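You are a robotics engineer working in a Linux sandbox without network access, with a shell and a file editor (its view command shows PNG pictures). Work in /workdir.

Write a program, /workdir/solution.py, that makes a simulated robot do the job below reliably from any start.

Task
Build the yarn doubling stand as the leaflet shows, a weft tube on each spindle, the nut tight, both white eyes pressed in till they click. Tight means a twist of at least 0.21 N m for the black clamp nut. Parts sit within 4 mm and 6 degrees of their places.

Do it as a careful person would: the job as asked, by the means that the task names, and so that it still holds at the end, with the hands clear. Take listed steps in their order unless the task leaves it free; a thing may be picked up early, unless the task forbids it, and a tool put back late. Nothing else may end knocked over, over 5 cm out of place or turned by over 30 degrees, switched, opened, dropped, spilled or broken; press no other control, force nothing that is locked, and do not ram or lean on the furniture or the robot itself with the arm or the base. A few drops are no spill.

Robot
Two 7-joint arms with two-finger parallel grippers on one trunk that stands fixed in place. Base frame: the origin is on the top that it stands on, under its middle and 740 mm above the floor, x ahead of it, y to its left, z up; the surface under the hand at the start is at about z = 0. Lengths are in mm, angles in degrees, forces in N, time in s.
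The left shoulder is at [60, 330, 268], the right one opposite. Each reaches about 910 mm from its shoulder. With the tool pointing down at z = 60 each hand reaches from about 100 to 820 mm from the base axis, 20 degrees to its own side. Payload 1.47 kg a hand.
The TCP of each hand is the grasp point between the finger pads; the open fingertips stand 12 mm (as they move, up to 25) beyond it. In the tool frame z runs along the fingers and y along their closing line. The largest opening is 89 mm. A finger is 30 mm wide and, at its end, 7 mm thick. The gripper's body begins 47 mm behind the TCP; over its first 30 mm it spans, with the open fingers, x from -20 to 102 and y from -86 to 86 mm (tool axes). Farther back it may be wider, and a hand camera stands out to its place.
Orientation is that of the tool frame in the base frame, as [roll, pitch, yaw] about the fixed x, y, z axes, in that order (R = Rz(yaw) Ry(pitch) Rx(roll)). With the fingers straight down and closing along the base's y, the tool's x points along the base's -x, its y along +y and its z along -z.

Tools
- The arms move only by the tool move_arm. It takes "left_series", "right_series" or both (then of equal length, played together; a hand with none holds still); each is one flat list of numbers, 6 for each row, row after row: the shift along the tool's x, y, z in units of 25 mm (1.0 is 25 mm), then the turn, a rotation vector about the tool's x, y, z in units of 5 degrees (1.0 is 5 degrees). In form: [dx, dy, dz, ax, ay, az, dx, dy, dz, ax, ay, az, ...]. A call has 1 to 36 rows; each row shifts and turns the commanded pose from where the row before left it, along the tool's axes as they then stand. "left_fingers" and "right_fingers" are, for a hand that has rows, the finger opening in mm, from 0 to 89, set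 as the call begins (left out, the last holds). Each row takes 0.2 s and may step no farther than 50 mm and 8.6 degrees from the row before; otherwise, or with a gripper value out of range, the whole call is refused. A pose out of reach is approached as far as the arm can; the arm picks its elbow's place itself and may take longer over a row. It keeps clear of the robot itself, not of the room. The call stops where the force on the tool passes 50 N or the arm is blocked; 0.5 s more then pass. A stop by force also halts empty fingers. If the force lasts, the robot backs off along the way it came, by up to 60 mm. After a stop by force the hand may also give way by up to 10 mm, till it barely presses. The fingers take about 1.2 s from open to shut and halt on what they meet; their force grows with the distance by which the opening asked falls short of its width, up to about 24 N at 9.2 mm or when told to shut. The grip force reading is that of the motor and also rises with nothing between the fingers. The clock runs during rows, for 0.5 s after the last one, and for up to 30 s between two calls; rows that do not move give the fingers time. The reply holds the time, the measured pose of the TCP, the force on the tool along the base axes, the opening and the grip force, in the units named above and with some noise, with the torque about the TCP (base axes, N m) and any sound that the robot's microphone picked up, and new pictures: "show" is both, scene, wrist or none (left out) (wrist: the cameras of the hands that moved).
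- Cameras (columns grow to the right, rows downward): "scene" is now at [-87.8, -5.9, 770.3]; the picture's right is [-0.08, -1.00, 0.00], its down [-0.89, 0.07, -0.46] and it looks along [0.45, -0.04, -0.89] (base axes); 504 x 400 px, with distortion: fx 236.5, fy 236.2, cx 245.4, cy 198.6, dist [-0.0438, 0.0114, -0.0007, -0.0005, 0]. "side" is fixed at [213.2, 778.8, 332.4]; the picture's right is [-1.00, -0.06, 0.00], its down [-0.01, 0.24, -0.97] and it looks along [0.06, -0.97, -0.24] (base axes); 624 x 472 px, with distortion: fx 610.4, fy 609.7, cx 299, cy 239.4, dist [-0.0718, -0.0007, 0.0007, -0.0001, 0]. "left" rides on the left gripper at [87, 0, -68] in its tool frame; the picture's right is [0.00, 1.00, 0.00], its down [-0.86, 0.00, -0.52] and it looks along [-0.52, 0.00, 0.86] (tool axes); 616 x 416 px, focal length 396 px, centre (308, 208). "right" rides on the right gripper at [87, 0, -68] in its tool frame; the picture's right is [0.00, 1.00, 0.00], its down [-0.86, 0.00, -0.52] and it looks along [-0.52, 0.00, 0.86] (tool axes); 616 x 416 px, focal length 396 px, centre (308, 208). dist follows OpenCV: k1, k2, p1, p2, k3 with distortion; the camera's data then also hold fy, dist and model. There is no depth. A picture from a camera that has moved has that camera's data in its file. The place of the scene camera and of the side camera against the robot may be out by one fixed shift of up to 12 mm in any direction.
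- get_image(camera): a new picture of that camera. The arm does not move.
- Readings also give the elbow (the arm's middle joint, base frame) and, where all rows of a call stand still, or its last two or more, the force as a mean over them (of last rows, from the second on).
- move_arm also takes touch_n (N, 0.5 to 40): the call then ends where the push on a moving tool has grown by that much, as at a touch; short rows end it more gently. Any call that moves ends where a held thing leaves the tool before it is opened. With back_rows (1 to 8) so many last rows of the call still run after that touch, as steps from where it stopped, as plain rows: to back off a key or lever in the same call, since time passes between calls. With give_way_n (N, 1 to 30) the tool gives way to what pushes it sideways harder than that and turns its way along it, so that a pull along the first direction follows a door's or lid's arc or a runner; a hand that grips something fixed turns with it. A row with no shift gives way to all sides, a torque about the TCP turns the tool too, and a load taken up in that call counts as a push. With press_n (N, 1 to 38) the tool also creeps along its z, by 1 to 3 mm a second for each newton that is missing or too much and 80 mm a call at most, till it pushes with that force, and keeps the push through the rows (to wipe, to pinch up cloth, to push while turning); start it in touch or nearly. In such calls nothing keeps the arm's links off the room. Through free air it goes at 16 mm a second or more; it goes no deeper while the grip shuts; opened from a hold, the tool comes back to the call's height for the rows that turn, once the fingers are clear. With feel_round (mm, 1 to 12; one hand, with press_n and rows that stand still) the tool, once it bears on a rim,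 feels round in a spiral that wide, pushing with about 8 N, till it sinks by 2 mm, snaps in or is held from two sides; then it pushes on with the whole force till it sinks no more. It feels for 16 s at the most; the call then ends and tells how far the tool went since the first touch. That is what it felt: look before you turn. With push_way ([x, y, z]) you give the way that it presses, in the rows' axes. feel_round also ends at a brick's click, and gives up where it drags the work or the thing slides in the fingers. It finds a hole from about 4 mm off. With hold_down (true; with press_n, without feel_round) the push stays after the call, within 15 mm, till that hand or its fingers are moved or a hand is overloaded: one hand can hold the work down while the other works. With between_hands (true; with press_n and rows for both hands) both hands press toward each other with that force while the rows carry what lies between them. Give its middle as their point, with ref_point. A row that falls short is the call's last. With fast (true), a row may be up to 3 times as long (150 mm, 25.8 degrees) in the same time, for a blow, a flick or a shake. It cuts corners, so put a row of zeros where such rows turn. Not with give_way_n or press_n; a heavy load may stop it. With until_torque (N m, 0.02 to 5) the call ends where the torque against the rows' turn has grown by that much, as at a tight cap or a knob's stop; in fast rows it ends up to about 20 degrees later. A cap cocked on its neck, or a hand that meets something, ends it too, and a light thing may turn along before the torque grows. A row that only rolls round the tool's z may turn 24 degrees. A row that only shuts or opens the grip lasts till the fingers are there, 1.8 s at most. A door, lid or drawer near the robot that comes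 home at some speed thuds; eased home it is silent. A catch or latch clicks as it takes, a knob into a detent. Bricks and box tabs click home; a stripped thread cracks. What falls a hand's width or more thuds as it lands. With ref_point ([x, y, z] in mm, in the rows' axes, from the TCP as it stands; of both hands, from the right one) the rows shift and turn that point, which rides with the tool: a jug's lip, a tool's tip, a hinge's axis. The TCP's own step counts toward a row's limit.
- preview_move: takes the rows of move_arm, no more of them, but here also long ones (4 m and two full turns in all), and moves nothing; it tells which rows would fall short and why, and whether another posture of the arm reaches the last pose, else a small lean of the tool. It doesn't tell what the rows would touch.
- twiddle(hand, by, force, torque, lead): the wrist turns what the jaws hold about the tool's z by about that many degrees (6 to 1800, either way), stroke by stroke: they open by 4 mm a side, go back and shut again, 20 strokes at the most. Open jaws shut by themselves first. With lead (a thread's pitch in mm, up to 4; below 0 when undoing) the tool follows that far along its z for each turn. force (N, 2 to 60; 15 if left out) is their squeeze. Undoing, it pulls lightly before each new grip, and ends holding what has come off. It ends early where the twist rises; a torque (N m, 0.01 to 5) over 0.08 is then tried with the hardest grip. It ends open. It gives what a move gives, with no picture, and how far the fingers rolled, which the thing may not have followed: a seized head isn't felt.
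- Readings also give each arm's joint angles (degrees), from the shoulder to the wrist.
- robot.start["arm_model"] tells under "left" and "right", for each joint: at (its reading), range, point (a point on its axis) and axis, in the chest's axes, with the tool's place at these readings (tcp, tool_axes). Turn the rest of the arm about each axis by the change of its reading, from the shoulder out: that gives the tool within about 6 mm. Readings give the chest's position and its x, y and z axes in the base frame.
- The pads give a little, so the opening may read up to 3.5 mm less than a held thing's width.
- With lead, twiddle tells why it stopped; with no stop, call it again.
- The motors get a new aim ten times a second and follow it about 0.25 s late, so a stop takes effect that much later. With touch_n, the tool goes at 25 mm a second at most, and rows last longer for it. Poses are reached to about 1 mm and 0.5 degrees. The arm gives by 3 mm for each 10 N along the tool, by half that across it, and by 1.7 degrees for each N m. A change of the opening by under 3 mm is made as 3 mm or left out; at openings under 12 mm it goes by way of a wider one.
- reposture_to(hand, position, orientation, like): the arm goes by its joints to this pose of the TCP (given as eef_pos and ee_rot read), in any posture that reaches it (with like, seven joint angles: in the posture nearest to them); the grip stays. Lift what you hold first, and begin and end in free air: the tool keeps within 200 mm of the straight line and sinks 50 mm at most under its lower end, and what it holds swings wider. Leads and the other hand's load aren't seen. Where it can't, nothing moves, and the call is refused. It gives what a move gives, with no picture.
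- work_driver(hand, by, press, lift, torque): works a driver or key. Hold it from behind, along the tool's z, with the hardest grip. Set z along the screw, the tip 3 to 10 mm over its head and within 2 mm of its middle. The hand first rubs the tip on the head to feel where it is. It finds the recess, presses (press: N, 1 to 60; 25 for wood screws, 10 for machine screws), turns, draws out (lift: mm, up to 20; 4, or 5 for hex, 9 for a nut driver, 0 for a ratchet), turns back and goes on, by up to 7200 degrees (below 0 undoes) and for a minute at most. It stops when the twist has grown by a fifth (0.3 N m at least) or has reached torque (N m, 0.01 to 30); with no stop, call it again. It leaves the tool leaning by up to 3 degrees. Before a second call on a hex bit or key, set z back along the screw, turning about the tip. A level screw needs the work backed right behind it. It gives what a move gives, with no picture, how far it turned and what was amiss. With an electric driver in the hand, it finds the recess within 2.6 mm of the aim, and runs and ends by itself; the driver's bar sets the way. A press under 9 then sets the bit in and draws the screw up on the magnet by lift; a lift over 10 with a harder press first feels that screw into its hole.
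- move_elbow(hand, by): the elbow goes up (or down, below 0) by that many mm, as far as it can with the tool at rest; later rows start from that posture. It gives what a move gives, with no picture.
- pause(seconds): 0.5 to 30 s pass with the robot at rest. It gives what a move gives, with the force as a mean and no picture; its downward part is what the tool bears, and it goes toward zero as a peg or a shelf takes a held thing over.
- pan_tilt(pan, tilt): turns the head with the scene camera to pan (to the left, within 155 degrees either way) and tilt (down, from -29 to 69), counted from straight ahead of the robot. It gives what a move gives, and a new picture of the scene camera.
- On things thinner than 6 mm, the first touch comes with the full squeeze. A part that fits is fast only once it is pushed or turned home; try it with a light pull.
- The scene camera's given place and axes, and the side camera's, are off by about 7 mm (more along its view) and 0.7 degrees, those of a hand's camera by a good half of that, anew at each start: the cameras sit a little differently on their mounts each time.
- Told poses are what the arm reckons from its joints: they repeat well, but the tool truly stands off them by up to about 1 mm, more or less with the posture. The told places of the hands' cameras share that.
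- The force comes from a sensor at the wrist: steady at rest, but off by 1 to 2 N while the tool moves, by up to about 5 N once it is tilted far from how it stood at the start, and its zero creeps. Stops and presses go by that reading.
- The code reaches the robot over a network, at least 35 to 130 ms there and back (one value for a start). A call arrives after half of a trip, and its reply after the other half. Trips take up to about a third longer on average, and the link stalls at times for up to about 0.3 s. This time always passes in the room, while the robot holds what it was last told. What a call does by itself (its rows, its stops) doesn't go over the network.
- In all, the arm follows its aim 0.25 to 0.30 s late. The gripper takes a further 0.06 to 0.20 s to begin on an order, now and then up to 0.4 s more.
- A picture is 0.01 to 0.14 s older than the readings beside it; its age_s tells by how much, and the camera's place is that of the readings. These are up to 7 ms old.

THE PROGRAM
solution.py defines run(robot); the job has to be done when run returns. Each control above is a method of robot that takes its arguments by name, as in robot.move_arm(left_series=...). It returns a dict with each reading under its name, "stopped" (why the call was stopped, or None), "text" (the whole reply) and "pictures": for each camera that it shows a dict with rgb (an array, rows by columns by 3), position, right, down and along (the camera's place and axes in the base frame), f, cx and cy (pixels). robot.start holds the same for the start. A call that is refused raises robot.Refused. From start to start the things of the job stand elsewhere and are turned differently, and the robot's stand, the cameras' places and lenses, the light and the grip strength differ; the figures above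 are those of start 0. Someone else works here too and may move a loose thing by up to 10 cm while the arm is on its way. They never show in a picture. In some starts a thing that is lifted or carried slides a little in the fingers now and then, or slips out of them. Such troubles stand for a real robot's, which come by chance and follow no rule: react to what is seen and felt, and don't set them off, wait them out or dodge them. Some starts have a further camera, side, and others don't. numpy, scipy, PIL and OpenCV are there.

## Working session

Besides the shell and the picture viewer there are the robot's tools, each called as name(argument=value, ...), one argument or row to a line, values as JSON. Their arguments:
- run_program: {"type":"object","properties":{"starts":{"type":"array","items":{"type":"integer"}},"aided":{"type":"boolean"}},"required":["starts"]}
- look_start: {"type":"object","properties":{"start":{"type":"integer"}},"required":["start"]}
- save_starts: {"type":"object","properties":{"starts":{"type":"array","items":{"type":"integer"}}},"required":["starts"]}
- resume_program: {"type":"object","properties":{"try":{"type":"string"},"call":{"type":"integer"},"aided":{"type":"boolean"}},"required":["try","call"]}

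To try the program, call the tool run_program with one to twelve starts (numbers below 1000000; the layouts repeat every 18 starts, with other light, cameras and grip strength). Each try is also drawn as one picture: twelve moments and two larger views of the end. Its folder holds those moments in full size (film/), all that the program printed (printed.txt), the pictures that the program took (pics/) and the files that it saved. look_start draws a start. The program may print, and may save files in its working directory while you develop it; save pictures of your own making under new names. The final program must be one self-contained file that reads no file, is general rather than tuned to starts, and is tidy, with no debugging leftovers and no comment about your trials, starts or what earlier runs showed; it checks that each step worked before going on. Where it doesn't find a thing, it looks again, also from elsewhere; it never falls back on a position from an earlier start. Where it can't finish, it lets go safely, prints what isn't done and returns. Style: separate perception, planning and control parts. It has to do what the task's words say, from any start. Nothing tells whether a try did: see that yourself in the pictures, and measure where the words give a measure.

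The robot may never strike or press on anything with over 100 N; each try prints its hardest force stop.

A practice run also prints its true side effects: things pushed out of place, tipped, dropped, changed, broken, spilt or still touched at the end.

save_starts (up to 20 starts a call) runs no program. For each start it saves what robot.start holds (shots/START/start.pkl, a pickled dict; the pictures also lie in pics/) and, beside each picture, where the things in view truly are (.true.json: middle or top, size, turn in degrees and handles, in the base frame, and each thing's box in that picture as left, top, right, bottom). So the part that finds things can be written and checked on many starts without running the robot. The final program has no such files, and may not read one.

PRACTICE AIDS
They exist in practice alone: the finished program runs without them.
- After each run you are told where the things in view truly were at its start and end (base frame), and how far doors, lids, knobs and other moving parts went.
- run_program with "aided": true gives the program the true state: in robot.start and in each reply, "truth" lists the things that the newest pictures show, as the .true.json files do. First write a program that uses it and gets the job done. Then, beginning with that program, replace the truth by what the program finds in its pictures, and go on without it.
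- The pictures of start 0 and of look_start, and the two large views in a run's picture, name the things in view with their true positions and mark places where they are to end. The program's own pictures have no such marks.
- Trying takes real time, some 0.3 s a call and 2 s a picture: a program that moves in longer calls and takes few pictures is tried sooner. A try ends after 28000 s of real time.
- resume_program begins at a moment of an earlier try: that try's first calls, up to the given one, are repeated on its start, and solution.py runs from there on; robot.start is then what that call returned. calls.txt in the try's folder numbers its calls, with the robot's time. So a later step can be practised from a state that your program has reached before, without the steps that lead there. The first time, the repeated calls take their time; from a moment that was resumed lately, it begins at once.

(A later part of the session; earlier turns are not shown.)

```bash
cd /workdir && cat src/c_plan.py src/d_control.py
```

```text
# ======================================================================================
# Planning
# ======================================================================================

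class Thing:
    """A thing on the table; once built in, it moves with the block."""

    def __init__(self, kind, pose):
        self.kind, self.shape, self.pose, self.built = kind, SHAPES[kind], pose, False

    def neck(self):
        """The point to look at: the middle, or near the top of what stands tall."""
        axis = self.pose[:3, 2]
        return self.pose[:3, 3] + axis * axis[2] * max(0, self.shape.half[2] - 25)


class Scene:
    """What is known to be on the table."""

    def __init__(self, shoulders):
        self.things = []
        self.fixtures = [box((300, 0, -50), (2000, 2000, 100)), cylinder(50, 0, 800)] + [
            cylinder(62, 0, 330, shoulder[:2]) for shoulder in shoulders]

    def solids(self, *without):
        return self.fixtures + [solid for thing in self.things if thing not in without
                                for solid in thing.shape.at(thing.pose)]

    def loose(self, kind):
        return [thing for thing in self.things if thing.kind == kind and not thing.built]

    def missing(self, kind):
        return (2 if kind in ("spindle", "eye") else 1) - sum(t.kind == kind for t in self.things)

    def forget(self, *things):
        self.things = [thing for thing in self.things if thing not in things]

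    def move_stand(self, block, pose):
        if pose[:3, 0] @ block.pose[:3, 0] < 0:
            pose = pose @ frame(rotation=turn(Z, 180))
        change = pose @ inverse(block.pose)
        for thing in self.things:
            if thing.built:
                thing.pose = change @ thing.pose


# A part's place: the kind of part that carries it, the height of its middle over that one's, how
# far it slides in, after how much of that it is surely on its way, its sideways play, and by how
# much it may stop short, to be screwed or pressed home afterwards.
Seat = namedtuple("Seat", "base height depth mouth play proud")
SEATS = {"spindle": Seat("block", 55, 22, 4, 1.2, 0), "post": Seat("block", 95.5, 22, 4, 1.2, 0),
         "orange tube": Seat("spindle", -0.5, 98, 5, 2, 0), "bar": Seat("post", 82.5, 21, 12, 0.6, 0),
         "purple tube": Seat("spindle", -0.5, 98, 5, 2, 0), "nut": Seat("bar", 15.5, 10, 2, 0.7, 5.7),
         "eye": Seat("bar", 8, 10, 3, 1.3, 4.5)}
HOLDERS = {"spindle": ("weft board", ((-40, 45, 68), (40, 45, 68))),
           "post": ("fittings board", ((40, 75, 108.5),))}


def level(pose):
    return frame(pose[:3, 3], turn_onto(pose[:3, 2], Z) @ pose[:3, :3])


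def seat_pose(kind, base, along):
    """Where a part ends up: upright, straight under the place where it first meets its base."""
    seat = SEATS[kind]
    rise = seat.depth - SHAPES[kind].half[2]
    return shifted(level(base.pose @ frame((along, 0, seat.height + rise))), -rise * Z)


def tool_down(yaw, lean=0.0):
    """Fingers down with the camera toward yaw; a lean tips the wrist away from the camera."""
    return turn(Z, yaw) @ turn(Y, -lean) @ np.diag([1.0, -1.0, -1.0])


class Kinematics:
    """One arm's joints, from the model that the robot tells."""

    def __init__(self, start, side):
        model = start["arm_model"][side]
        chest = frame(start["chest position"], np.array(start["chest axes"]).T)
        self.rest, self.limits = np.array(model["at"]), np.array(model["range"])
        self.points = carry(chest, model["point"])
        self.axes = unit(np.array(model["axis"]) @ chest[:3, :3].T)
        self.tool = reported_pose(start, side)
        self.shoulder = self.points[0]

    def chain(self, joints):
        """The tool's pose, and a point and the axis of each joint."""
        turns = turn(self.axes * (joints - self.rest)[:, None])
        rotation, shift, points, axes = np.eye(3), np.zeros(3), [], []
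        for step, point, axis in zip(turns, self.points, self.axes):
            points.append(rotation @ point + shift)
            axes.append(rotation @ axis)
            rotation = rotation @ step
            shift = points[-1] - rotation @ point
        return frame(shift, rotation) @ self.tool, np.array(points), np.array(axes)

    def heading(self, point):
        return bearing(np.asarray(point) - self.shoulder)

    def posture(self, pose):
        """Joint angles that reach a pose with the elbow up and room to spare, or None."""
        wrist = carry(pose, (0, 0, -245))
        if norm(wrist - self.shoulder) < 130:
            return None
        heading = self.heading(wrist)
        outward = turn(Z, heading) @ X
        forearm = unit(outward - 0.8 * Z)
        aside, under = pose[:3, 2] @ np.cross(Z, outward), pose[:3, 2] @ unit(-0.8 * outward - Z)
        roll = bearing((under, aside)) if pose[:3, 2] @ forearm < 0.95 else 0
        mirror = np.sign(self.axes[0, 2])
        joints, free = np.array([heading * mirror, -20, 0, 140, -roll * mirror, 60, 0.0]), [0, 1, 3, 4, 5, 6]
        tool, _, axes = self.chain(joints)
        left = tool[:3, :3].T @ pose[:3, :3]
        twist = bearing((left[0, 0] + left[1, 1], left[1, 0] - left[0, 1]))
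        joints[6] = twist * np.sign(axes[6] @ tool[:3, 2])
        for _ in range(30):
            tool, points, axes = self.chain(joints)
            error = difference(pose, tool) * (1, 1, 1, 3.5, 3.5, 3.5)
            if norm(error) < 0.3:
                joints[[4, 6]] = wrap(joints[[4, 6]])
                room = np.minimum(joints - self.limits[:, 0], self.limits[:, 1] - joints)
                return joints if (room > (10, 5, 10, 3, 10, 5, 12)).all() else None
            slopes = np.c_[np.cross(axes, tool[:3, 3] - points), 200 * axes][free]
            step = np.degrees(np.linalg.solve(slopes @ slopes.T + 20 * np.eye(6), slopes @ error))
            joints[free] += step * min(1, 25 / abs(step).max())
        return None

    def links(self, joints):
        """Cylinders round the upper arm, the forearm and the wrist."""
        points, solids = self.chain(joints)[1], []
        for a, b, radius in ((1, 3, 70), (3, 4, 65), (4, 6, 55)):
            way = points[b] - points[a]
            solids.append(Solid(frame(points[a] + way / 2, turn_onto(Z, way)),
                                (radius, radius, norm(way) / 2 + 40), True))
        return solids


def reported_pose(reply, side):
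    rotation = Rotation.from_euler("xyz", reply[side + "_ee_rot"], degrees=True).as_matrix()
    return frame(reply[side + "_eef_pos"], rotation)


class Body:
    """Points on a hand and its load in the tool's frame, each with the gap that it has to keep."""

    HAND = np.vstack([solid.skin(13) for solid in HAND_SOLIDS])

    def __init__(self, opening, load=None, spare=0.0):
        fingers = finger_solids(opening)
        self.groups = [(np.vstack([s.skin(5) for s in fingers[0:2] + fingers[4:6]]), 0.8 + spare),
                       (np.vstack([s.skin(11) for s in fingers[2:4] + fingers[6:8]]), 4 + spare),
                       (self.HAND, 7 + spare)]
        if load is not None:
            self.groups.append((load, 0.8 + spare))
        self.balls = [(p.mean(0), norm(p - p.mean(0)).max()) for p, _ in self.groups]

    def room(self, pose, obstacles, enough=6.0):
        """The least gap to the obstacles beyond what is needed; negative where it is too small."""
        for (points, gap), (middle, radius) in zip(self.groups, self.balls):
            points, middle = carry(pose, points), carry(pose, middle)
            for solid in obstacles:
                if solid.distance(middle) < radius + gap + enough:
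                    enough = min(enough, solid.distance(points).min() - gap)
                    if enough < 0:
                        return enough
        return enough

    def clears(self, poses, obstacles):
        return all(self.room(pose, obstacles, 0.0) >= 0 for pose in poses)


def leg(start, goal, step=40.0, twist=None):
    """Poses along a straight line; twist picks the way round for the turn about the tool's z."""
    swing = turn_onto(start[:3, 2], goal[:3, 2])
    roll = bearing((swing @ start[:3, :3]).T @ goal[:3, 0])
    if twist is not None:
        roll = twist + wrap(roll - twist)
    shift, swing = goal[:3, 3] - start[:3, 3], turn_vector(swing)
    count = int(np.ceil(max(norm(shift) / step, (norm(swing) + abs(roll)) / 8, 1)))
    return [frame(start[:3, 3] + s * shift, turn(swing, s) @ start[:3, :3] @ turn(Z, s * roll))
            for s in np.linspace(0, 1, count + 1)[1:]]


def route(kinematics, joints, start, goal, body, obstacles):
    """A clear way for the tool, straight or over the top, or None."""
    end = kinematics.posture(goal)
    if end is None:
        return None
    twist = (end[6] - joints[6]) * np.sign(kinematics.axes[6] @ kinematics.tool[:3, 2])
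    top = max(start[2, 3], goal[2, 3])
    for height in [None, *np.arange(top, max(top + 1, 470), 30)]:
        if height is None:
            path = leg(start, goal, 30, twist)
        else:
            up, over = (shifted(pose, (height - pose[2, 3]) * Z) for pose in (start, goal))
            path = leg(start, up, 30) + leg(up, over, 30, twist) + leg(over, goal, 30)
        if body.clears(path[1:-2], obstacles):
            return path
    return None


def plan_views(kinematics, point, body, obstacles, screens, count=2, offset=0):
    """Poses of the tool from which the camera sees a point from different sides."""
    heading, chosen = kinematics.heading(point), []
    ways = sorted((distance + 3 * abs(lean) + 0.6 * abs(abs(side) - 45), distance, lean, side + offset)
                  for distance in (170, 210, 260, 320, 390) for lean in (0, -12, -24, 12, 24)
                  for side in (-135, -90, -45, -20, 20, 45, 90, 135))
    for _, distance, lean, side in ways:
        rotation = tool_down(heading + side, lean)
        eye = point - rotation @ CAMERA_ALONG * distance
        tool = frame(eye - rotation @ CAMERA_MOUNT[:3, 3], rotation)
        if (all(angle_between(eye - point, other - point) > 30 for other, _, _ in chosen)
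                and not any(solid.hides(point[None] + 0.15 * (eye - point), eye, 10)[0]
                            for solid in screens)
                and body.clears([tool], obstacles)):
            joints = kinematics.posture(tool)
            if joints is not None:
                chosen.append((eye, joints[6], tool))
            if len(chosen) == count:
                break
    return [tool for _, _, tool in sorted(chosen, key=lambda way: -abs(way[1]))]


class Grip:
    """How a part is held from above: its width, the level of the fingertips on it, the level up to
    which it has that width, and the turn about its axis after which it looks the same."""

    def __init__(self, width, tip, top, symmetry):
        self.width, self.tip, self.top, self.symmetry = width, tip, top, symmetry

    def spins(self):
        return [frame(rotation=turn(Z, angle)) for angle in range(0, 360, self.symmetry)]

    def tool(self, lean=0.0, aside=0.0, higher=0.0):
        """The tool's pose in the part's frame."""
        return frame((0, 0, self.tip + higher), tool_down(0, lean)) @ frame(
            (aside, 0, -fingertip(self.width)))


GRIPS = {"spindle": Grip(8, 30, 58, 15), "post": Grip(22, 50, 78, 90), "bar": Grip(28, -5, 8, 180),
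         "orange tube": Grip(48, 5, 34, 15), "purple tube": Grip(48, 5, 34, 15),
         "nut": Grip(27, -3.5, 7.5, 10), "eye": Grip(22, 0, 8, 10)}

# How a part is held so that its top stays free for the other hand: the width there, and the levels
# between which the pads may lie.
LOW_GRIPS = {"spindle": (8, -55, 12), "post": (22, -95, 15), "orange tube": (48, -34, 1),
             "purple tube": (48, -34, 1), "bar": (28, -95, -28), "nut": (27, -3.5, 2),
             "eye": (11.4, -8.5, 0)}

Grasp = namedtuple("Grasp", "tool width opening")       # the tool's pose is in the part's frame


def purchase(tool, width, low, high):
    """How much of a part's axis between two levels surely lies between the pads."""
    points = carry(inverse(tool), np.arange(low, high, 0.25)[:, None] * Z)
    return 0.25 * ((abs(points[:, 0]) < 13) & (points[:, 2] < fingertip(width) - 1)).sum()


def top_grasps(kind):
    """Ways to take a standing part by its top: cost, the tool's pose in its frame, width."""
    grip = GRIPS[kind]
    asides = (0, -4, 4, -8, 8, -11, 11) + ((-18, 18, -28, 28) if kind == "bar" else ())
    for lean, aside, higher in itertools.product(range(-48, 49, 8), asides, (-4, -2, 0, 2, 4)):
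        tool = grip.tool(lean, aside, higher)
        held = 8 if kind == "bar" else purchase(tool, grip.width, grip.tip, grip.top)
        cost = 0.6 * abs(lean) + 0.5 * abs(aside + 0.25 * lean) + 1.5 * abs(higher) + 30 / (held + 0.1)
        if held > 3:
            yield from ((cost, spin @ tool, grip.width) for spin in grip.spins())


def low_grasps(kind, pose):
    """Ways to take a part that lies or stands on its head, to hand it over."""
    axes, (_, low, high) = frame(rotation=turn(Y, 90 if kind == "bar" else 0)), LOW_GRIPS[kind]
    for angle, lean, aside in itertools.product(range(0, 360, min(GRIPS[kind].symmetry, 90)),
                                                range(50, 311, 10), (0, -6, 6, -11, 11)):
        width = 16 if kind == "bar" and angle % 180 else LOW_GRIPS[kind][0]
        slant = pose[2, :3] @ axes[:3, :3] @ tool_down(angle, lean)
        if slant[2] > -0.64:
            continue
        across = abs(np.sin(np.radians(lean)))
        beyond = min(width / 2 - 1.1, 6) * (across > 0.7)
        tool = frame(rotation=tool_down(angle, lean)) @ frame((aside, 0, beyond - fingertip(width)))
        pad = carry(tool, box((0, 0, fingertip(width) - 20), (30, 0, 40)).skin(1))
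        top = pad[norm(pad[:, :2]) < SHAPES[kind].half[1], 2].max()
        tool = shifted(tool, (high - 0.6 - across ** 2 - top) * Z)
        held = purchase(tool, width, low, high)
        if held > 1.5:
            yield 20 * norm(slant[:2]) + 20 * abs(slant[1]) + 80 / held, axes @ tool, width


def plan_grasp(kinematics, pose, ways, obstacles, usable=bool):
    """The best of the ways to take a part that the hand has room and reach for, or None."""
    best, least, body = None, np.inf, cache(Body)
    for cost, local, width in sorted(ways, key=lambda way: way[0]):
        if cost >= least:
            break
        tool = pose @ local
        joints = kinematics.posture(tool)
        if joints is None or abs(joints[6]) > 145 or cost + (joints[6] / 90) ** 2 >= least:
            continue
        way_in = [tool @ frame((0, 0, -back)) for back in (0, 15, 35, 60)]
        shut = body(width).room(tool, obstacles, 2.5)
        for extra in (14, 7) if shut >= 0 and kinematics.posture(way_in[-1]) is not None else ():
            room = min(shut, *(body(width + extra).room(p, obstacles, 2.5) for p in way_in))
            total = cost + (joints[6] / 90) ** 2 + 1.5 * (2.5 - room) + 0.2 * (14 - extra)
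            grasp = Grasp(local, width, width + extra)
            if room >= 0 and total < least - 0.2 and usable(grasp):
                best, least = grasp, total
    return best


def plan_placing(kinematics, kind, hold, body, place, above, obstacles):
    """The turn about its axis with which a held part is best lowered to a place, or None."""
    ways = []
    for spin in GRIPS[kind].spins():
        tool = place @ spin @ inverse(hold)
        low, high = (kinematics.posture(shifted(tool, up * Z)) for up in (0, above))
        if low is not None and high is not None and body.clears([tool], obstacles):
            ways.append((abs(low[6]) + abs(low[4]) + abs(low[5] - 60), spin))
    return min(ways, key=lambda way: way[0])[1] if ways else None


def plan_handover(giver, taker, kind, hold, opening):
    """Where the giver holds a part out, high between the arms, and the taker's grasp, or None."""
    grip, ways = GRIPS[kind], []
    middle = (giver.shoulder + taker.shoulder) / 2 + (330, 0, 110)
    taking = grip.tool(higher=max(0, LOW_GRIPS[kind][2] + 1 - grip.tip))

    def easiest(kinematics, part, tool):
        rated = []
        for spin in grip.spins():
            near, far = (kinematics.posture(part @ spin @ tool @ frame((0, 0, -back)))
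                         for back in (0, 80))
            if near is not None and far is not None and min(near[5], far[5]) > 15:
                rated.append((abs(near[4]) + abs(near[6]), spin @ tool))
        return sorted(rated, key=lambda way: way[0])[:12]

    for rise, roll in itertools.product((0, 30, 60, 90), range(0, grip.symmetry, 30)):
        toward = bearing(taker.shoulder - giver.shoulder)
        part = frame(middle, turn(Z, toward) @ turn(Y, 90 - rise) @ turn(Z, roll))
        ways += [(a + b, part @ give, part @ take) for (a, give), (b, take) in itertools.product(
            easiest(giver, part, inverse(hold)), easiest(taker, part, taking))]
    body = Body(grip.width + 14)
    for _, give, take in sorted(ways, key=lambda way: way[0]):
        if body.clears([take], [s.at(give) for s in finger_solids(opening + 14) + HAND_SOLIDS]):
            return give, Grasp(inverse(give @ hold) @ take, grip.width, grip.width + 14)
    return None


def free_spots(kinematics, obstacles, size):
    """Places on the table with room round them and in easy reach, the best first."""
    spots = np.array([kinematics.shoulder * (1, 1, 0) + turn(Z, heading) @ X * radius
                      for heading in range(-60, 61, 5) for radius in range(260, 401, 20)])
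    room = np.min([solid.distance(spots + 3 * Z) for solid in obstacles[1:]], 0) - size
    return [spots[i] for i in np.argsort(abs(spots[:, 1]) / 20 - np.minimum(room, 60)) if room[i] > 25]


# ======================================================================================
# Control
# ======================================================================================

class Setback(Exception):
    """A step did not work out."""


class Hand:
    """One arm with its gripper and camera, and what it holds."""

    def __init__(self, robot, side):
        self.robot, self.side, self.reply = robot, side, robot.start
        self.kinematics, self.camera = Kinematics(robot.start, side), Camera()
        self.aim, self.sounds = self.pose, ""
        self.load, self.hold, self.width = None, None, None     # hold: the load's pose in the tool

    def reading(self, name):
        return np.array(self.reply[f"{self.side}_{name}"], float)

    @property
    def pose(self):
        return reported_pose(self.reply, self.side)

    @property
    def opening(self):
        return float(self.reading("width"))

    @property
    def joints(self):
        return self.reading("joint angles")

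    @property
    def force(self):
        return self.reading("ft_force")

    @property
    def load_pose(self):
        return self.pose @ self.hold

    def body(self, spare):
        return Body(self.opening, self.load and carry(self.hold, self.load.shape.skin), spare)

    def solids(self):
        return self.kinematics.links(self.joints) + [
            solid.at(self.pose) for solid in finger_solids(self.opening) + HAND_SOLIDS]

    def call(self, control, **arguments):
        try:
            self.reply = getattr(self.robot, control)(**arguments)
        except self.robot.Refused as refusal:
            self.aim = self.pose
            raise Setback(f"the {self.side} arm refused a move ({refusal})") from None
        self.sounds += str(self.reply.get("heard", ""))
        if self.load and self.opening < 0.5 * self.width:
            kind, self.load, self.aim = self.load.kind, None, self.pose
            raise Setback(f"the {kind} slipped out of the fingers")

    def follow(self, path, fingers=None, **options):
        """Moves through the poses; tells whether something stopped the hand."""
        if fingers is not None:
            options[self.side + "_fingers"] = float(np.clip(fingers, 0, 89))
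        while path:
            rows, path = [], leg(self.aim, path[0]) + path[1:]
            for pose in path[:36]:
                step, self.aim = inverse(self.aim) @ pose, pose
                rows += [*(step[:3, 3] / 25), *(turn_vector(step) / 5)]
            self.call("move_arm", **options, **{self.side + "_series": [float(v) for v in rows]})
            if self.reply["stopped"]:
                reached = min(path, key=lambda p: norm(difference(p, self.pose)))
                self.aim = frame(self.pose[:3, 3], reached)
                return True
            lag, path = difference(self.pose, self.aim), path[36:]
            if norm(self.force) < 3 and (norm(lag[:3]) > 2.5 or norm(lag[3:]) > 1.5):
                self.aim = self.pose
        return False

    def move(self, goal, step=30.0, **options):
        return self.follow(leg(self.aim, goal, step), **options)

    def shift(self, by, step=30.0, **options):
        return self.move(shifted(self.aim, by), step, **options)

    def wait(self, rows=1, **options):
        return self.follow([self.aim] * rows, **options)

    def feel(self, by, force):
        """Shifts till the tool meets a force, slowly over the last stretch."""
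        near = shifted(self.aim, by - min(norm(by), 14) * unit(by))
        return self.follow(leg(self.aim, near, 3) + leg(near, shifted(self.aim, by), 1), touch_n=force)

    def settle(self, goal, point=(0, 0, 0), within=0.25):
        """Brings a point of the tool's frame exactly over its place, against the joints' friction."""
        self.follow(leg(self.aim, goal, 10) + [goal])
        for gain in (0.8, 0.6, 0.5, 0.5, 0.5):
            error = (carry(goal, point) - carry(self.pose, point)) * (1, 1, 0)
            if not within < norm(error) < 4:
                break
            self.shift(gain * error)

    def reposture(self, pose):
        """Goes to a pose by the joints, ending with the elbow up."""
        joints = self.kinematics.posture(pose)
        if joints is None:
            raise Setback(f"a pose is out of the {self.side} arm's reach")
        angles = Rotation.from_matrix(pose[:3, :3]).as_euler("xyz", degrees=True)
        self.call("reposture_to", hand=self.side, position=pose[:3, 3].tolist(),
                  orientation=angles.tolist(), like=joints.tolist())
        self.aim = self.pose if self.reply["stopped"] else pose

    def raise_elbow(self):
        """Lifts an elbow that has drifted sideways."""
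        if abs(self.joints[2]) > 35:
            self.call("move_elbow", hand=self.side, by=200)

    def look(self):
        self.wait(2, show="wrist")
        return View(self.reply["pictures"][self.side], self.camera, self.pose, self.opening)

    def grip(self, part, width):
        """Shuts the fingers on a part, which they centre and square between them."""
        self.wait(fingers=0)
        self.wait(2)
        if abs(self.opening - width) > 3.5:
            self.wait(fingers=width + 12)
            raise Setback(f"the fingers did not get hold of the {part.kind}")
        hold = inverse(self.pose) @ part.pose
        squared = turn_onto(hold[:3, 2], hold[:3, 2] * (1, 0, 1)) if abs(hold[1, 2]) < 0.3 else np.eye(3)
        self.load, self.width = part, self.opening
        self.hold = frame(hold[:3, 3] * (1, 0, 1), squared @ hold[:3, :3])

    def release(self):
        part, self.load = self.load, None
        part.pose = self.load_pose
        self.wait(fingers=self.width + 13)
        self.wait()
        return part

    def screw(self, torque):
        """Turns what stands between the fingers down its thread; tells whether it came tight."""
        self.load = None
        self.call("twiddle", hand=self.side, by=900, lead=1.0, torque=torque, force=15)
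        self.aim = self.pose
        return "torque" in (self.reply["stopped"] or "")
```

```bash
cd /workdir && cat src/b_see.py harness.py
```

```text
# ======================================================================================
# Perception
# ======================================================================================

def sample(image, pixels):
    """Interpolated values of an image at an array of (column, row)."""
    grid = pixels.astype(np.float32).reshape(len(pixels), -1, 2)
    values = cv2.remap(image, grid, None, cv2.INTER_LINEAR, borderMode=cv2.BORDER_REPLICATE)
    return values.reshape(pixels.shape[:-1] + image.shape[2:])


# Mean and spread of log(red / green), log(blue / green) and log brightness, against the table's.
COLOURS = {"table": ((0, 0, 0), (0.05, 0.05, 0.35)),
           "wood": ((0.36, -0.14, 0.15), (0.055, 0.07, 0.45)),
           "oak": ((0.6, -0.22, 0), (0.06, 0.08, 0.45)),
           "orange": ((0.82, -0.8, -0.3), (0.12, 0.18, 0.5)),
           "purple": ((0.66, 0.78, -0.3), (0.14, 0.16, 0.5)),
           "white": ((0.2, 0.1, 0.7), (0.05, 0.065, 0.3)),
           "black": ((0.21, 0.13, -0.7), (0.05, 0.065, 0.45))}


class Camera:
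    """What has been learnt about one hand's camera: its mount, and how it shows the table."""

    def __init__(self):
        self.mount, self.table = CAMERA_MOUNT, np.array([-0.17, -0.19, 4.6])


class View:
    """One picture of a hand's camera, with the pose of the tool and the opening of its fingers."""

    def __init__(self, picture, camera, tool, opening):
        self.rgb, self.camera, self.tool, self.opening = picture["rgb"], camera, tool, opening
        self.focal, self.centre = picture["f"], np.array([picture["cx"], picture["cy"]]) - 0.5
        self.size = np.array(self.rgb.shape[1::-1])
        self.fingers = [solid.at(tool) for solid in finger_solids(opening)]

    @property
    def pose(self):
        return self.tool @ self.camera.mount

    @cached_property
    def smooth(self):
        """The picture in linear light, where blur does not shift an edge."""
        return cv2.GaussianBlur((self.rgb.astype(np.float32) / 255) ** 2.2, (0, 0), 0.7)

    @cached_property
    def clear(self):
        """One where no finger is in the way, else zero."""
        mask = np.ones(self.rgb.shape[:2], np.float32)
        for solid in self.fingers:
            hull = cv2.convexHull(self.project(solid.skin(50)).round().astype(np.int32))
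            cv2.fillConvexPoly(mask, hull, 0)
        return cv2.erode(mask, np.ones((9, 9)))

    @cached_property
    def colours(self):
        """For each material, how likely each pixel shows it."""
        light = np.log(cv2.GaussianBlur(self.rgb.astype(np.float32), (0, 0), 1) + 10)
        tint = np.dstack([light[..., 0] - light[..., 1], light[..., 2] - light[..., 1], light.mean(-1)])
        green = (tint[..., 0] < -0.07) & (tint[..., 1] < 0)
        if green.mean() > 0.05:
            self.camera.table = np.median(tint[green][::7], 0)
        tint -= self.camera.table
        odds = np.array([-0.5 * (((tint - np.float32(mean)) / np.float32(spread)) ** 2).sum(-1)
                         for mean, spread in COLOURS.values()])
        odds = np.exp(np.maximum(odds - odds.max(0), -30))
        maps = dict(zip(COLOURS, odds / odds.sum(0)))
        return {**maps, "steel": 1 - 0.5 * maps["table"]}

    def pixel_size(self, point):
        return max((point - self.pose[:3, 3]) @ self.pose[:3, 2], 100) / self.focal

    def ground(self, pixels, level):
        """The points at a height that the pixels show."""
        flat = (np.asarray(pixels, float) - self.centre) / self.focal
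        rays = flat @ self.pose[:3, :2].T + self.pose[:3, 2]
        return self.pose[:3, 3] + rays * (level - self.pose[2, 3]) / np.minimum(rays[..., 2:], -0.1)

    def project(self, points, pose=None):
        pose = self.pose if pose is None else pose
        p = (points - pose[:3, 3]) @ pose[:3, :3]
        return p[..., :2] / np.maximum(p[..., 2:], 1) * self.focal + self.centre

    def shows(self, points, screens=(), margin=4):
        """Which points lie in the picture, with neither a finger nor a screen in front."""
        pixels, eye = self.project(points), self.pose[:3, 3]
        seen = ((pixels > margin) & (pixels < self.size - 1 - margin)).all(-1)
        for solid in self.fingers:
            seen &= ~solid.hides(points, eye, 0.6)
        for solid in screens:
            seen &= ~solid.hides(points, eye, -0.3)
        return seen


class Contour:
    """The edges of a shape at a pose as one view should show them."""

    def __init__(self, shape, pose, view, screens=()):
        self.view, self.colour = view, shape.colour
        edges = shape.edges(carry(inverse(pose), view.pose[:3, 3]))
        seen = view.shows(carry(pose, edges[0]), screens)
        self.share = seen.mean() if len(seen) else 0.0
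        self.local, tangent, outward, self.outline, self.rim = (e[seen] for e in edges)
        self.pixels = view.project(carry(pose, self.local))
        self.tangent = unit(view.project(carry(pose, self.local + 0.1 * tangent)) - self.pixels)
        normal = self.tangent[:, ::-1] * (1, -1)
        away = view.project(carry(pose, self.local + 0.1 * outward)) - self.pixels
        self.normal = normal * np.where((normal * away).sum(1) < 0, -1, 1)[:, None]

    def __len__(self):
        return len(self.local)

    def match(self, reach):
        """Seeks the picture's edges across the contour: their offsets (pixels) and clearness."""
        steps = np.arange(-reach - 1.5, reach + 1.6, 0.5)
        line = self.pixels[:, None] + steps[:, None] * self.normal[:, None]
        profile = sum(sample(self.view.smooth, line + side * self.tangent[:, None])
                      for side in (-1, 0, 1)) / 3
        change = profile[:, 2:] - profile[:, :-2]
        slope = norm(change)
        slope[self.rim[:, None] & (change.sum(-1) < 0)] *= 0.2
        before, here, after = slope[:, :-2], slope[:, 1:-1], slope[:, 2:]
        contrast = here / (norm(profile[:, 2:-2]) + 0.03)
        clearness = contrast ** 2 / (contrast ** 2 + 0.08 ** 2) * (here >= before) * (here > after)
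        merit = clearness * contrast ** 0.3 * np.exp(-0.7 * (steps[2:-2] / reach) ** 2)
        own = sample(self.view.colours[self.colour], line)
        parting = np.clip(own[:, :-4] - own[:, 4:], 0, 1)
        if reach > 2.5 and self.colour != "steel":
            merit[self.outline] *= 0.3 + parting[self.outline]
        best = np.arange(len(self)), merit.argmax(1)
        bend = np.maximum(2 * here[best] - before[best] - after[best], 1e-6)
        fraction = np.clip((after[best] - before[best]) / (2 * bend), -0.5, 0.5)
        self.offset, self.clearness = steps[2:-2][best[1]] + 0.5 * fraction, clearness[best]
        self.found = self.pixels + self.offset[:, None] * self.normal
        return self

    def misfit(self, pose, camera_pose=None):
        pixels = self.view.project(carry(pose, self.local), camera_pose)
        return ((pixels - self.found) * self.normal).sum(1)

    def slopes(self, pose):
        """How the misfit changes with a nudge of the pose."""
        camera, points = self.view.pose, carry(pose, self.local)
        p = (points - camera[:3, 3]) @ camera[:3, :3]
        depthward = -(self.normal * p[:, :2]).sum(1) / p[:, 2]
        shift = np.c_[self.normal, depthward] @ camera[:3, :3].T * (self.view.focal / p[:, 2:])
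        return np.c_[shift, np.radians(np.cross(points - pose[:3, 3], shift))]


def trust(shift, spin, axes=np.eye(3)):
    """Weights of a prior on a pose, from its spread in shift and turn along the given axes."""
    spread = np.r_[np.broadcast_to(shift, 3), np.broadcast_to(spin, 3)]
    return np.kron(np.eye(2), axes[:3, :3].T) / spread[:, None]


FLAT = trust((30, 30, 0.02), (0.01, 0.01, 30))
FREE = trust(10, 15)


def contours(shape, pose, views, screens=()):
    return [c for c in (Contour(shape, pose, view, screens) for view in views) if len(c) > 7]


def fit(shape, pose, views, prior=FREE, screens=(), doubt=3.0):
    """Moves a pose, which may be out by doubt, till the shape's edges lie on those in the views."""
    anchor = pose
    widest = doubt / min(view.pixel_size(pose[:3, 3]) for view in views)
    for reach in np.geomspace(max(widest, 2), 1.5, 4 + int(widest / 5)):
        matched = [c.match(reach) for c in contours(shape, pose, views, screens)]
        if not matched:
            break
        weight = np.concatenate([c.clearness * np.where(c.rim, 2, 1) for c in matched])
        for _ in range(3):
            misfit = np.concatenate([c.misfit(pose) for c in matched])
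            slopes = np.vstack([c.slopes(pose) for c in matched])
            weighted = slopes.T * weight / (1 + (misfit / (0.4 * reach)) ** 2) ** 2
            pull = prior.T @ prior
            pose = nudged(pose, -np.linalg.solve(
                weighted @ slopes + pull, weighted @ misfit + pull @ difference(pose, anchor)))
    return pose


def colour_share(shape, pose, views, screens=()):
    """How much of the shape shows its own colour."""
    points = carry(pose, shape.skin[::len(shape.skin) // 150 + 1] * 0.85)
    shown = [sample(view.colours[shape.colour], view.project(points))[view.shows(points, screens)]
             for view in views]
    return np.concatenate(shown).sum() / (sum(map(len, shown)) + 5)


def colour_rating(shape, pose, views, screens):
    """Whether the shape's colour fills it and ends at its outline, from 0 to 1."""
    alike = {"white": ("white", "black"), "wood": (), "steel": ()}.get(shape.colour, (shape.colour,))
    beyond = [0.0]
    for contour in contours(shape, pose, views, screens):
        same = sum(contour.view.colours[colour] for colour in alike) * contour.view.clear
        beyond.extend(sample(same, contour.pixels + 5 * contour.normal)[contour.outline])
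    return min(1, colour_share(shape, pose, views, screens) / 0.75) * (1 - 0.7 * np.mean(beyond))


def rating(shape, pose, views, screens=()):
    """How well the edges in the views bear a pose out, from 0 to 1."""
    support, weight, share = [0.0], [1e-6], 0.0
    for contour in contours(shape, pose, views, screens):
        contour.match(2.5)
        support.extend(contour.clearness / (1 + (contour.offset / 1.4) ** 4))
        weight.extend(1 + contour.rim)
        share += contour.share
    return np.average(support, weights=weight) * min(1, 2.5 * share)


def all_round(pose, step):
    return [shifted(pose, (x, y, 0)) for x, y in itertools.product((-step, 0, step), repeat=2)]


def fit_widely(shape, pose, views, prior, screens, doubt):
    """The best of fits that begin all round a pose, with its rating."""
    fits = [fit(shape, guess, views, prior, screens, doubt) for guess in all_round(pose, doubt)]
    return max(((rating(shape, p, views, screens), p) for p in fits), key=lambda item: item[0])


def calibrate(camera, block, stations):
    """Finds the camera's true mount from views of the block, taken as the tool rolls at each
    station; gives the block's pose and the worst view's rating."""
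    shape, step = SHAPES["block"], np.zeros((1 + len(stations), 6))
    prior = np.array([[0.25] * 3 + [2] * 3] + [[0, 0, 3, 10, 10, 0]] * len(stations))
    views = [(index, view) for index, station in enumerate(stations, 1) for view in station]
    seen = [fit_widely(shape, block, [view], trust(5, 0.5), (), 6)[1] for _, view in views]
    for reach in (2, 3, 2, 1.5):
        matched = [(index, c.match(reach)) for pose, (index, view) in zip(seen, views)
                   for c in contours(shape, pose, [view])]

        def misfit(x):
            x = x.reshape(step.shape)
            mount = nudged(CAMERA_MOUNT, x[0])
            return np.concatenate([(x * prior).ravel()] + [
                c.misfit(nudged(block, x[index]), c.view.tool @ mount)
                * c.clearness / (1 + (c.offset / (0.4 * reach)) ** 2) for index, c in matched])

        step = least_squares(misfit, step.ravel(), max_nfev=8).x.reshape(step.shape)
        camera.mount = nudged(CAMERA_MOUNT, step[0])
        seen = [nudged(block, step[index]) for index, _ in views]
    return seen[-1], min(rating(shape, pose, [view]) for pose, (_, view) in zip(seen, views))


WORK_AREA = np.array([(60, -640), (680, 640)])


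def in_work_area(point):
    return (point[:2] > WORK_AREA[0]).all() and (point[:2] < WORK_AREA[1]).all()


def tumbled(shape, pose):
    """The ways in which a compact round part may stand, lean or lie at the same spot."""
    middle = shape.skin.mean(0)
    return [frame(carry(pose, middle), turn(Z, yaw) @ turn(Y, tilt)) @ frame(-middle)
            for tilt, step in ((0, 360), (30, 90), (85, 30), (180, 360)) for yaw in range(0, 360, step)]


def blob_guesses(shape, views):
    """Groups of poses for a compact round part, one group for each spot of its colour and size."""
    spots = []
    for view in views:
        mask = (view.colours[shape.colour] * view.clear > 0.5).astype(np.uint8)
        mask = cv2.morphologyEx(mask, cv2.MORPH_OPEN, np.ones((3, 3)))
        _, _, stats, middles = cv2.connectedComponentsWithStats(mask)
        for (*_, width, height, area), middle in zip(stats[1:], middles[1:]):
            point = view.ground(middle, shape.half[2])
            scale = view.pixel_size(point)
            if (in_work_area(point) and 0.3 < area * scale ** 2 / (np.pi * shape.half[0] ** 2) < 4
                    and max(width, height) * scale < 4 * shape.reach):
                heights = [view.ground(middle, shape.half.min() + up) for up in range(0, 50, 3)]
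                shares = np.array([colour_share(shape, frame(p), views) for p in heights])
                best = np.convolve(np.pad(shares, 1, "edge"), (1, 1, 1), "valid").argmax()
                spots.append((shares[best], frame(heights[best])))
    return [tumbled(shape, pose) for share, pose in distinct(spots, shape.half[0])[:6] if share > 0.3]


def resting_ways(kind):
    """The turns with which a long or flat thing can lie, its length along x."""
    if kind in ("post", "spindle"):
        return [turn(Y, 90), turn(Y, -90)]
    if kind == "bar":
        return [turn(X, roll) for roll in (0, 90, 180, 270)]
    return [turn(Z, yaw) for yaw in {"block": (0,), "weft board": (0, 90, 180, 270)}.get(kind, (0, 180))]


def outline_guesses(shape, ways, views, step=2.0):
    """Groups of poses for a long or flat thing, from its outline in a map of each view."""
    half, spots = abs(ways[0]) @ shape.half, []
    ticks = np.arange(-int(norm(half[:2]) / step) - 2, int(norm(half[:2]) / step) + 3) * step
    patch = np.stack(np.meshgrid(ticks, ticks), -1)
    for view in views:
        corners = view.ground(view.size * ((0, 0), (0, 1), (1, 0), (1, 1)), 2 * half[2])[:, :2]
        low, high = np.maximum(corners.min(0), WORK_AREA[0]), np.minimum(corners.max(0), WORK_AREA[1])
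        if (high - low < 50).any():
            continue
        top = shape.solids[0].skin(50) @ ways[0][2] - shape.lowest(frame(rotation=ways[0]))
        grid = np.stack(np.meshgrid(*map(np.arange, low, high, (step, step)), [top.max()]), -1)[:, :, 0]
        pixels = view.project(grid)
        valid = sample(view.clear, pixels) * ((pixels > 3) & (pixels < view.size - 4)).all(-1)
        light = cv2.GaussianBlur(np.log(sample(view.smooth, pixels) + 0.02), (0, 0), 0.7)
        dx, dy = (cv2.Sobel(light, -1, *order, scale=1 / 8) for order in ((1, 0), (0, 1)))
        grain = ((dx + 1j * dy) ** 2).sum(-1) / ((dx ** 2 + dy ** 2).sum(-1) + 0.006) * valid
        colour = sample(view.colours[shape.colour], pixels) * valid + 0.7 * (1 - valid)
        for yaw in np.arange(0, 180, 3.0):
            beyond = abs(patch @ turn(Z, yaw)[:2, :2]) - half[:2]
            rim = np.maximum(1 - abs(beyond.max(-1)) / step, 0) * np.sign(beyond[..., 0] - beyond[..., 1])
            inside = beyond.max(-1) < 0
            along = np.float32((grain * np.exp(-2j * np.radians(yaw))).real)
            score = (cv2.filter2D(along, -1, np.float32(rim / abs(rim).sum()), borderType=0)
                     * cv2.filter2D(colour, -1, np.float32(inside / inside.sum())) ** 2)
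            peak = np.unravel_index(score.argmax(), score.shape)
            spots.append((score[peak], frame(grid[peak] * (1, 1, 0), turn(Z, yaw))))
    groups = [[pose @ frame(rotation=way) for way in ways]
              for score, pose in distinct(spots, 10)[:4] if score > 0.1]
    return [[shifted(pose, -shape.lowest(pose) * Z) for pose in group] for group in groups]


def distinct(rated, apart):
    """Rated poses, the best first, without those that lie near a better one."""
    kept = []
    for merit, pose in sorted(rated, key=lambda item: -item[0]):
        if all(norm(pose[:3, 3] - other[:3, 3]) > apart for _, other in kept):
            kept.append((merit, pose))
    return kept


def best_fit(kind, guesses, views, solids, doubt):
    """The guess that fits the views best and rests on something, refined, with its merit."""
    shape, prior, rated = SHAPES[kind], FREE if kind in GRIPS else FLAT, []
    near = [s for s in solids if s.distance(guesses[0][:3, 3]) < shape.reach + 150]
    views = [v for v in views if v.shows(carry(guesses[0], shape.skin[::9])).any()] or views
    for guess in guesses:
        pose = fit(shape, guess, views, prior, near, doubt)
        gap = min(solid.distance(carry(pose, shape.skin)).min() for solid in near or solids)
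        rated.append((rating(shape, pose, views, near) - 0.03 * np.clip(abs(gap) - 1.5, 0, 8), pose))
    return max(rated, key=lambda item: item[0])


def search(kind, views, solids):
    """Every place where the views show a loose thing of a kind, with its merit, the best first."""
    shape, rated = SHAPES[kind], []
    if shape.reach < 50:
        groups = blob_guesses(shape, views)
    else:
        groups = outline_guesses(shape, resting_ways(kind), views)
    for group in groups:
        merit, pose = best_fit(kind, group, views, solids, min(12, 0.4 * shape.reach))
        if merit > 0.3:
            merit, pose = best_fit(kind, all_round(pose, 3), views, solids, 3)
        rated.append((merit * colour_rating(shape, pose, views, solids), pose))
    return distinct(rated, 15)


def find_leaflet(views):
    """The room that the leaflet takes up, from its foot at the far edge of views from above."""
    foot = []
    for view in views:
        rows = (cv2.erode(view.colours["table"], np.ones((3, 3))) > 0.5).argmax(0)
        foot += [view.ground((column, row), 0) for column, row in enumerate(rows) if row > 3]
    foot = np.array(foot).reshape(-1, 3)
    best = []
    for yaw in np.arange(-30, 31) if len(foot) else ():
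        local = foot @ turn(Z, yaw)
        line = local[abs(local[:, 0] - np.median(local[:, 0])) < 4]
        if len(line) > max(len(best), 100):
            best, facing = line, turn(Z, yaw)
    if not len(best):
        return []
    low, high = np.percentile(best, (0.3, 99.7), 0)
    slab = box((100, 0, 155), (210, high[1] - low[1] + 20, 330))
    return [slab.at(frame(facing @ (low + high) / 2, facing @ turn(Y, 25)))]


# ---------------- development harness ----------------
import pickle, time, sys, traceback
np.set_printoptions(suppress=True,precision=2,linewidth=200)
_f=open('log.txt','w');REC=[];TAG=['']
def log(*a): print(*a,file=_f,flush=True)
KIND={'dark oak block':'block','steel spindle':'spindle','orange weft tube':'orange tube','purple weft tube':'purple tube','square post':'post','guide bar':'bar','black clamp nut':'nut','white thread eye':'eye','fittings board':'fittings board','weft board':'weft board'}
def tposes(truth):
    o=[]
    for t in truth or []:
        if t['name'] in KIND:
            k=KIND[t['name']];c=np.array(t['centre'],float)
            if 'board' in k:c[2]=0
            elif t['tilt'] in (0,180): c[2]=np.mean(t['foot_top_z'])
            o.append((k,frame(c,turn(Z,t['yaw'])@turn(X,180 if t['tilt']>170 else 0)),t['tilt']))
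    return o
class Spy:
    def __init__(s,r): s.r=r;s.start=r.start;s.Refused=r.Refused;s.n=0;s.truth=r.start.get('truth');s.keys=set(r.start);globals()['SPY']=s
    def __getattr__(s,name):
        def f(**k):
            try:o=getattr(s.r,name)(**k)
            except s.Refused as e: log('   #REFUSED',name,e);raise
            s.n+=1;s.truth=o.get('truth',s.truth)
            sd=k.get('hand') or ('left' if 'left_series' in k else 'right')
            a={x:(len(v)//6 if 'series' in x else v) for x,v in k.items() if x not in('like','orientation','position','hand','show')}
            ex={x:v for x,v in o.items() if x not in s.keys and 'allow' not in x and 'mean force' not in x and x!='truth' and not x.startswith('stopped')}
            a=' '.join(f"{x.split('_',1)[-1] if x.startswith(sd) else x}={np.round(v,2) if not isinstance(v,str) else v}" for x,v in a.items())
            if sd+'_eef_pos' in o: log('   #%d'%s.n,o['time_s'],sd[0],name if name!='move_arm' else '',a,o[sd+'_eef_pos'],'F',o[sd+'_ft_force'],'w',o[sd+'_width'],(o['stopped'] or '').split('; the commanded')[0],ex or '','|T',o[sd+'_ft_torque'],o[sd+'_ee_rot'],np.round(o[sd+'_joint angles']).astype(int))
            else: log('   #%d'%s.n,name,o['text'][:200])
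            return o
        return f
_look=Hand.look
def _spy_look(self,*a,**k):
    v=_look(self,*a,**k);c=dict(self.reply['pictures'][self.side]);c['rgb']=cv2.imencode('.png',c['rgb'])[1]
    v.index=len(REC);log('   view',v.index,self.side,TAG[0])
    REC.append(dict(pic=c,tag=TAG[0],side=self.side,p=v.tool[:3,3],R=v.tool[:3,:3],w=v.opening,truth=SPY.truth,mount=self.camera.mount,call=SPY.n))
    return v
Hand.look=_spy_look
def tlog(*kinds): log('TRUTH',' '.join(f"{t['name'].split()[-1]} {t['centre']} y{t['yaw']} t{t['tilt']} {t['foot_top_z']}".replace('.0','') for t in SPY.truth or [] if KIND.get(t['name']) in kinds))
_run=run
def run(robot):
    try:_run(Spy(robot))
    except Exception: log(traceback.format_exc());raise
    finally: pickle.dump((robot.start.get('truth'),REC),open('rec.pkl','wb'))
import functools
def _near(kind,P):
    c=[t for t in SPY.truth or [] if KIND.get(t['name'])==kind]
    if not c: return ''
    t=min(c,key=lambda t:norm(np.array(t['centre'])-P[:3,3]));return f"err {(P[:3,3]-t['centre']).round(1)} tilt {t['tilt']}"
def _d(kind,P): return f"{kind} {P[:3,3].round(1)} tilt {angle_between(P[:3,2],Z):.1f} {_near(kind,P)}"
_LAST=[0];SCENES={}
def _keep(f):
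    def g(*a,**k): r=f(*a,**k);_LAST[0]=r if np.isscalar(r) else r[0];return r
    return g
rating=_keep(rating);best_fit=_keep(best_fit);fit_widely=_keep(fit_widely)
def _trace(cls,name,after=None):
    f=getattr(cls,name)
    def g(self,*a,**k):
        old=TAG[0];TAG[0]=name if name!='check_hold' else 'hold '+a[0].load.kind
        if name in('pick','let_go','survey'): SCENES[SPY.n]=([(t.kind,t.pose,t.built) for t in self.scene.things],[(x.pose,x.half,x.round) for x in self.scene.fixtures]);pickle.dump(SCENES,open('scenes.pkl','wb'))
        if not after: log('>',name,'#%d'%SPY.n,*[x for x in a if isinstance(x,(str,int))])
        try: r=f(self,*a,**k)
        except Setback as e:
            if not hasattr(e,'seen'): e.seen=1;log('!! SETBACK #%d'%SPY.n,name,e)
            raise
        finally: TAG[0]=old
        if after: log('=',name,'#%d v%d'%(SPY.n,len(REC)-1),after(self,r,*a))
        return r
    setattr(cls,name,g)
def _hold(s,v,h,*a):
    REC[-1]['hold']=h.hold
    return f"{h.hold[:3,3].round(1)} {np.degrees(h.hold[:2,2]).round(1)} r{rating(h.load.shape,h.load_pose,[v],s.scene.solids()):.2f} w{h.opening} {_near(h.load.kind,h.load_pose)}"
for _n in 'survey pick hand_over put_down let_go sight_block'.split(): _trace(Workbench,_n)
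for _n in 'install tighten click_in'.split(): _trace(Assembly,_n)
_trace(Workbench,'calibrate',lambda s,r,h,*a:f"{difference(h.camera.mount,CAMERA_MOUNT)} {_d('block',s.block.pose)} r{_LAST[0]:.2f}")
_trace(Workbench,'take_stock',lambda s,r,*a:str([k for k in LOOSE_KINDS if s.scene.missing(k)])+' '.join(f"{t.kind[:4]}{t.pose[:3,3].round().astype(int)}" for t in s.scene.things if not t.built))
_trace(Workbench,'inspect',lambda s,r,h,p,*a:f"{r} r{_LAST[0]:.2f} {_d(p.kind,p.pose)}")
_trace(Workbench,'close_in',lambda s,r,h,p,g,*a:f"r{_LAST[0]:.2f} lean {angle_between(g.tool[:3,2],-Z):.0f} open {g.opening-g.width:.0f} {_d(p.kind,p.pose)}")
_trace(Workbench,'check_hold',_hold)
_trace(Assembly,'line_up',lambda s,r,h,b,*a:f"r{_LAST[0]:.2f} {_d(b.kind,b.pose)}")
for _n in('enter','push_home'):_trace(Assembly,_n,lambda s,r,h,seat,*a:f"{(h.load_pose[:3,3]-seat[:3,3]).round(1)} F{h.force}")
_trace(Assembly,'confirm',lambda s,r,h,p,seat,*a:f"r{_LAST[0]:.2f} {difference(p.pose,seat).round(1)} {_d(p.kind,p.pose)}")
```

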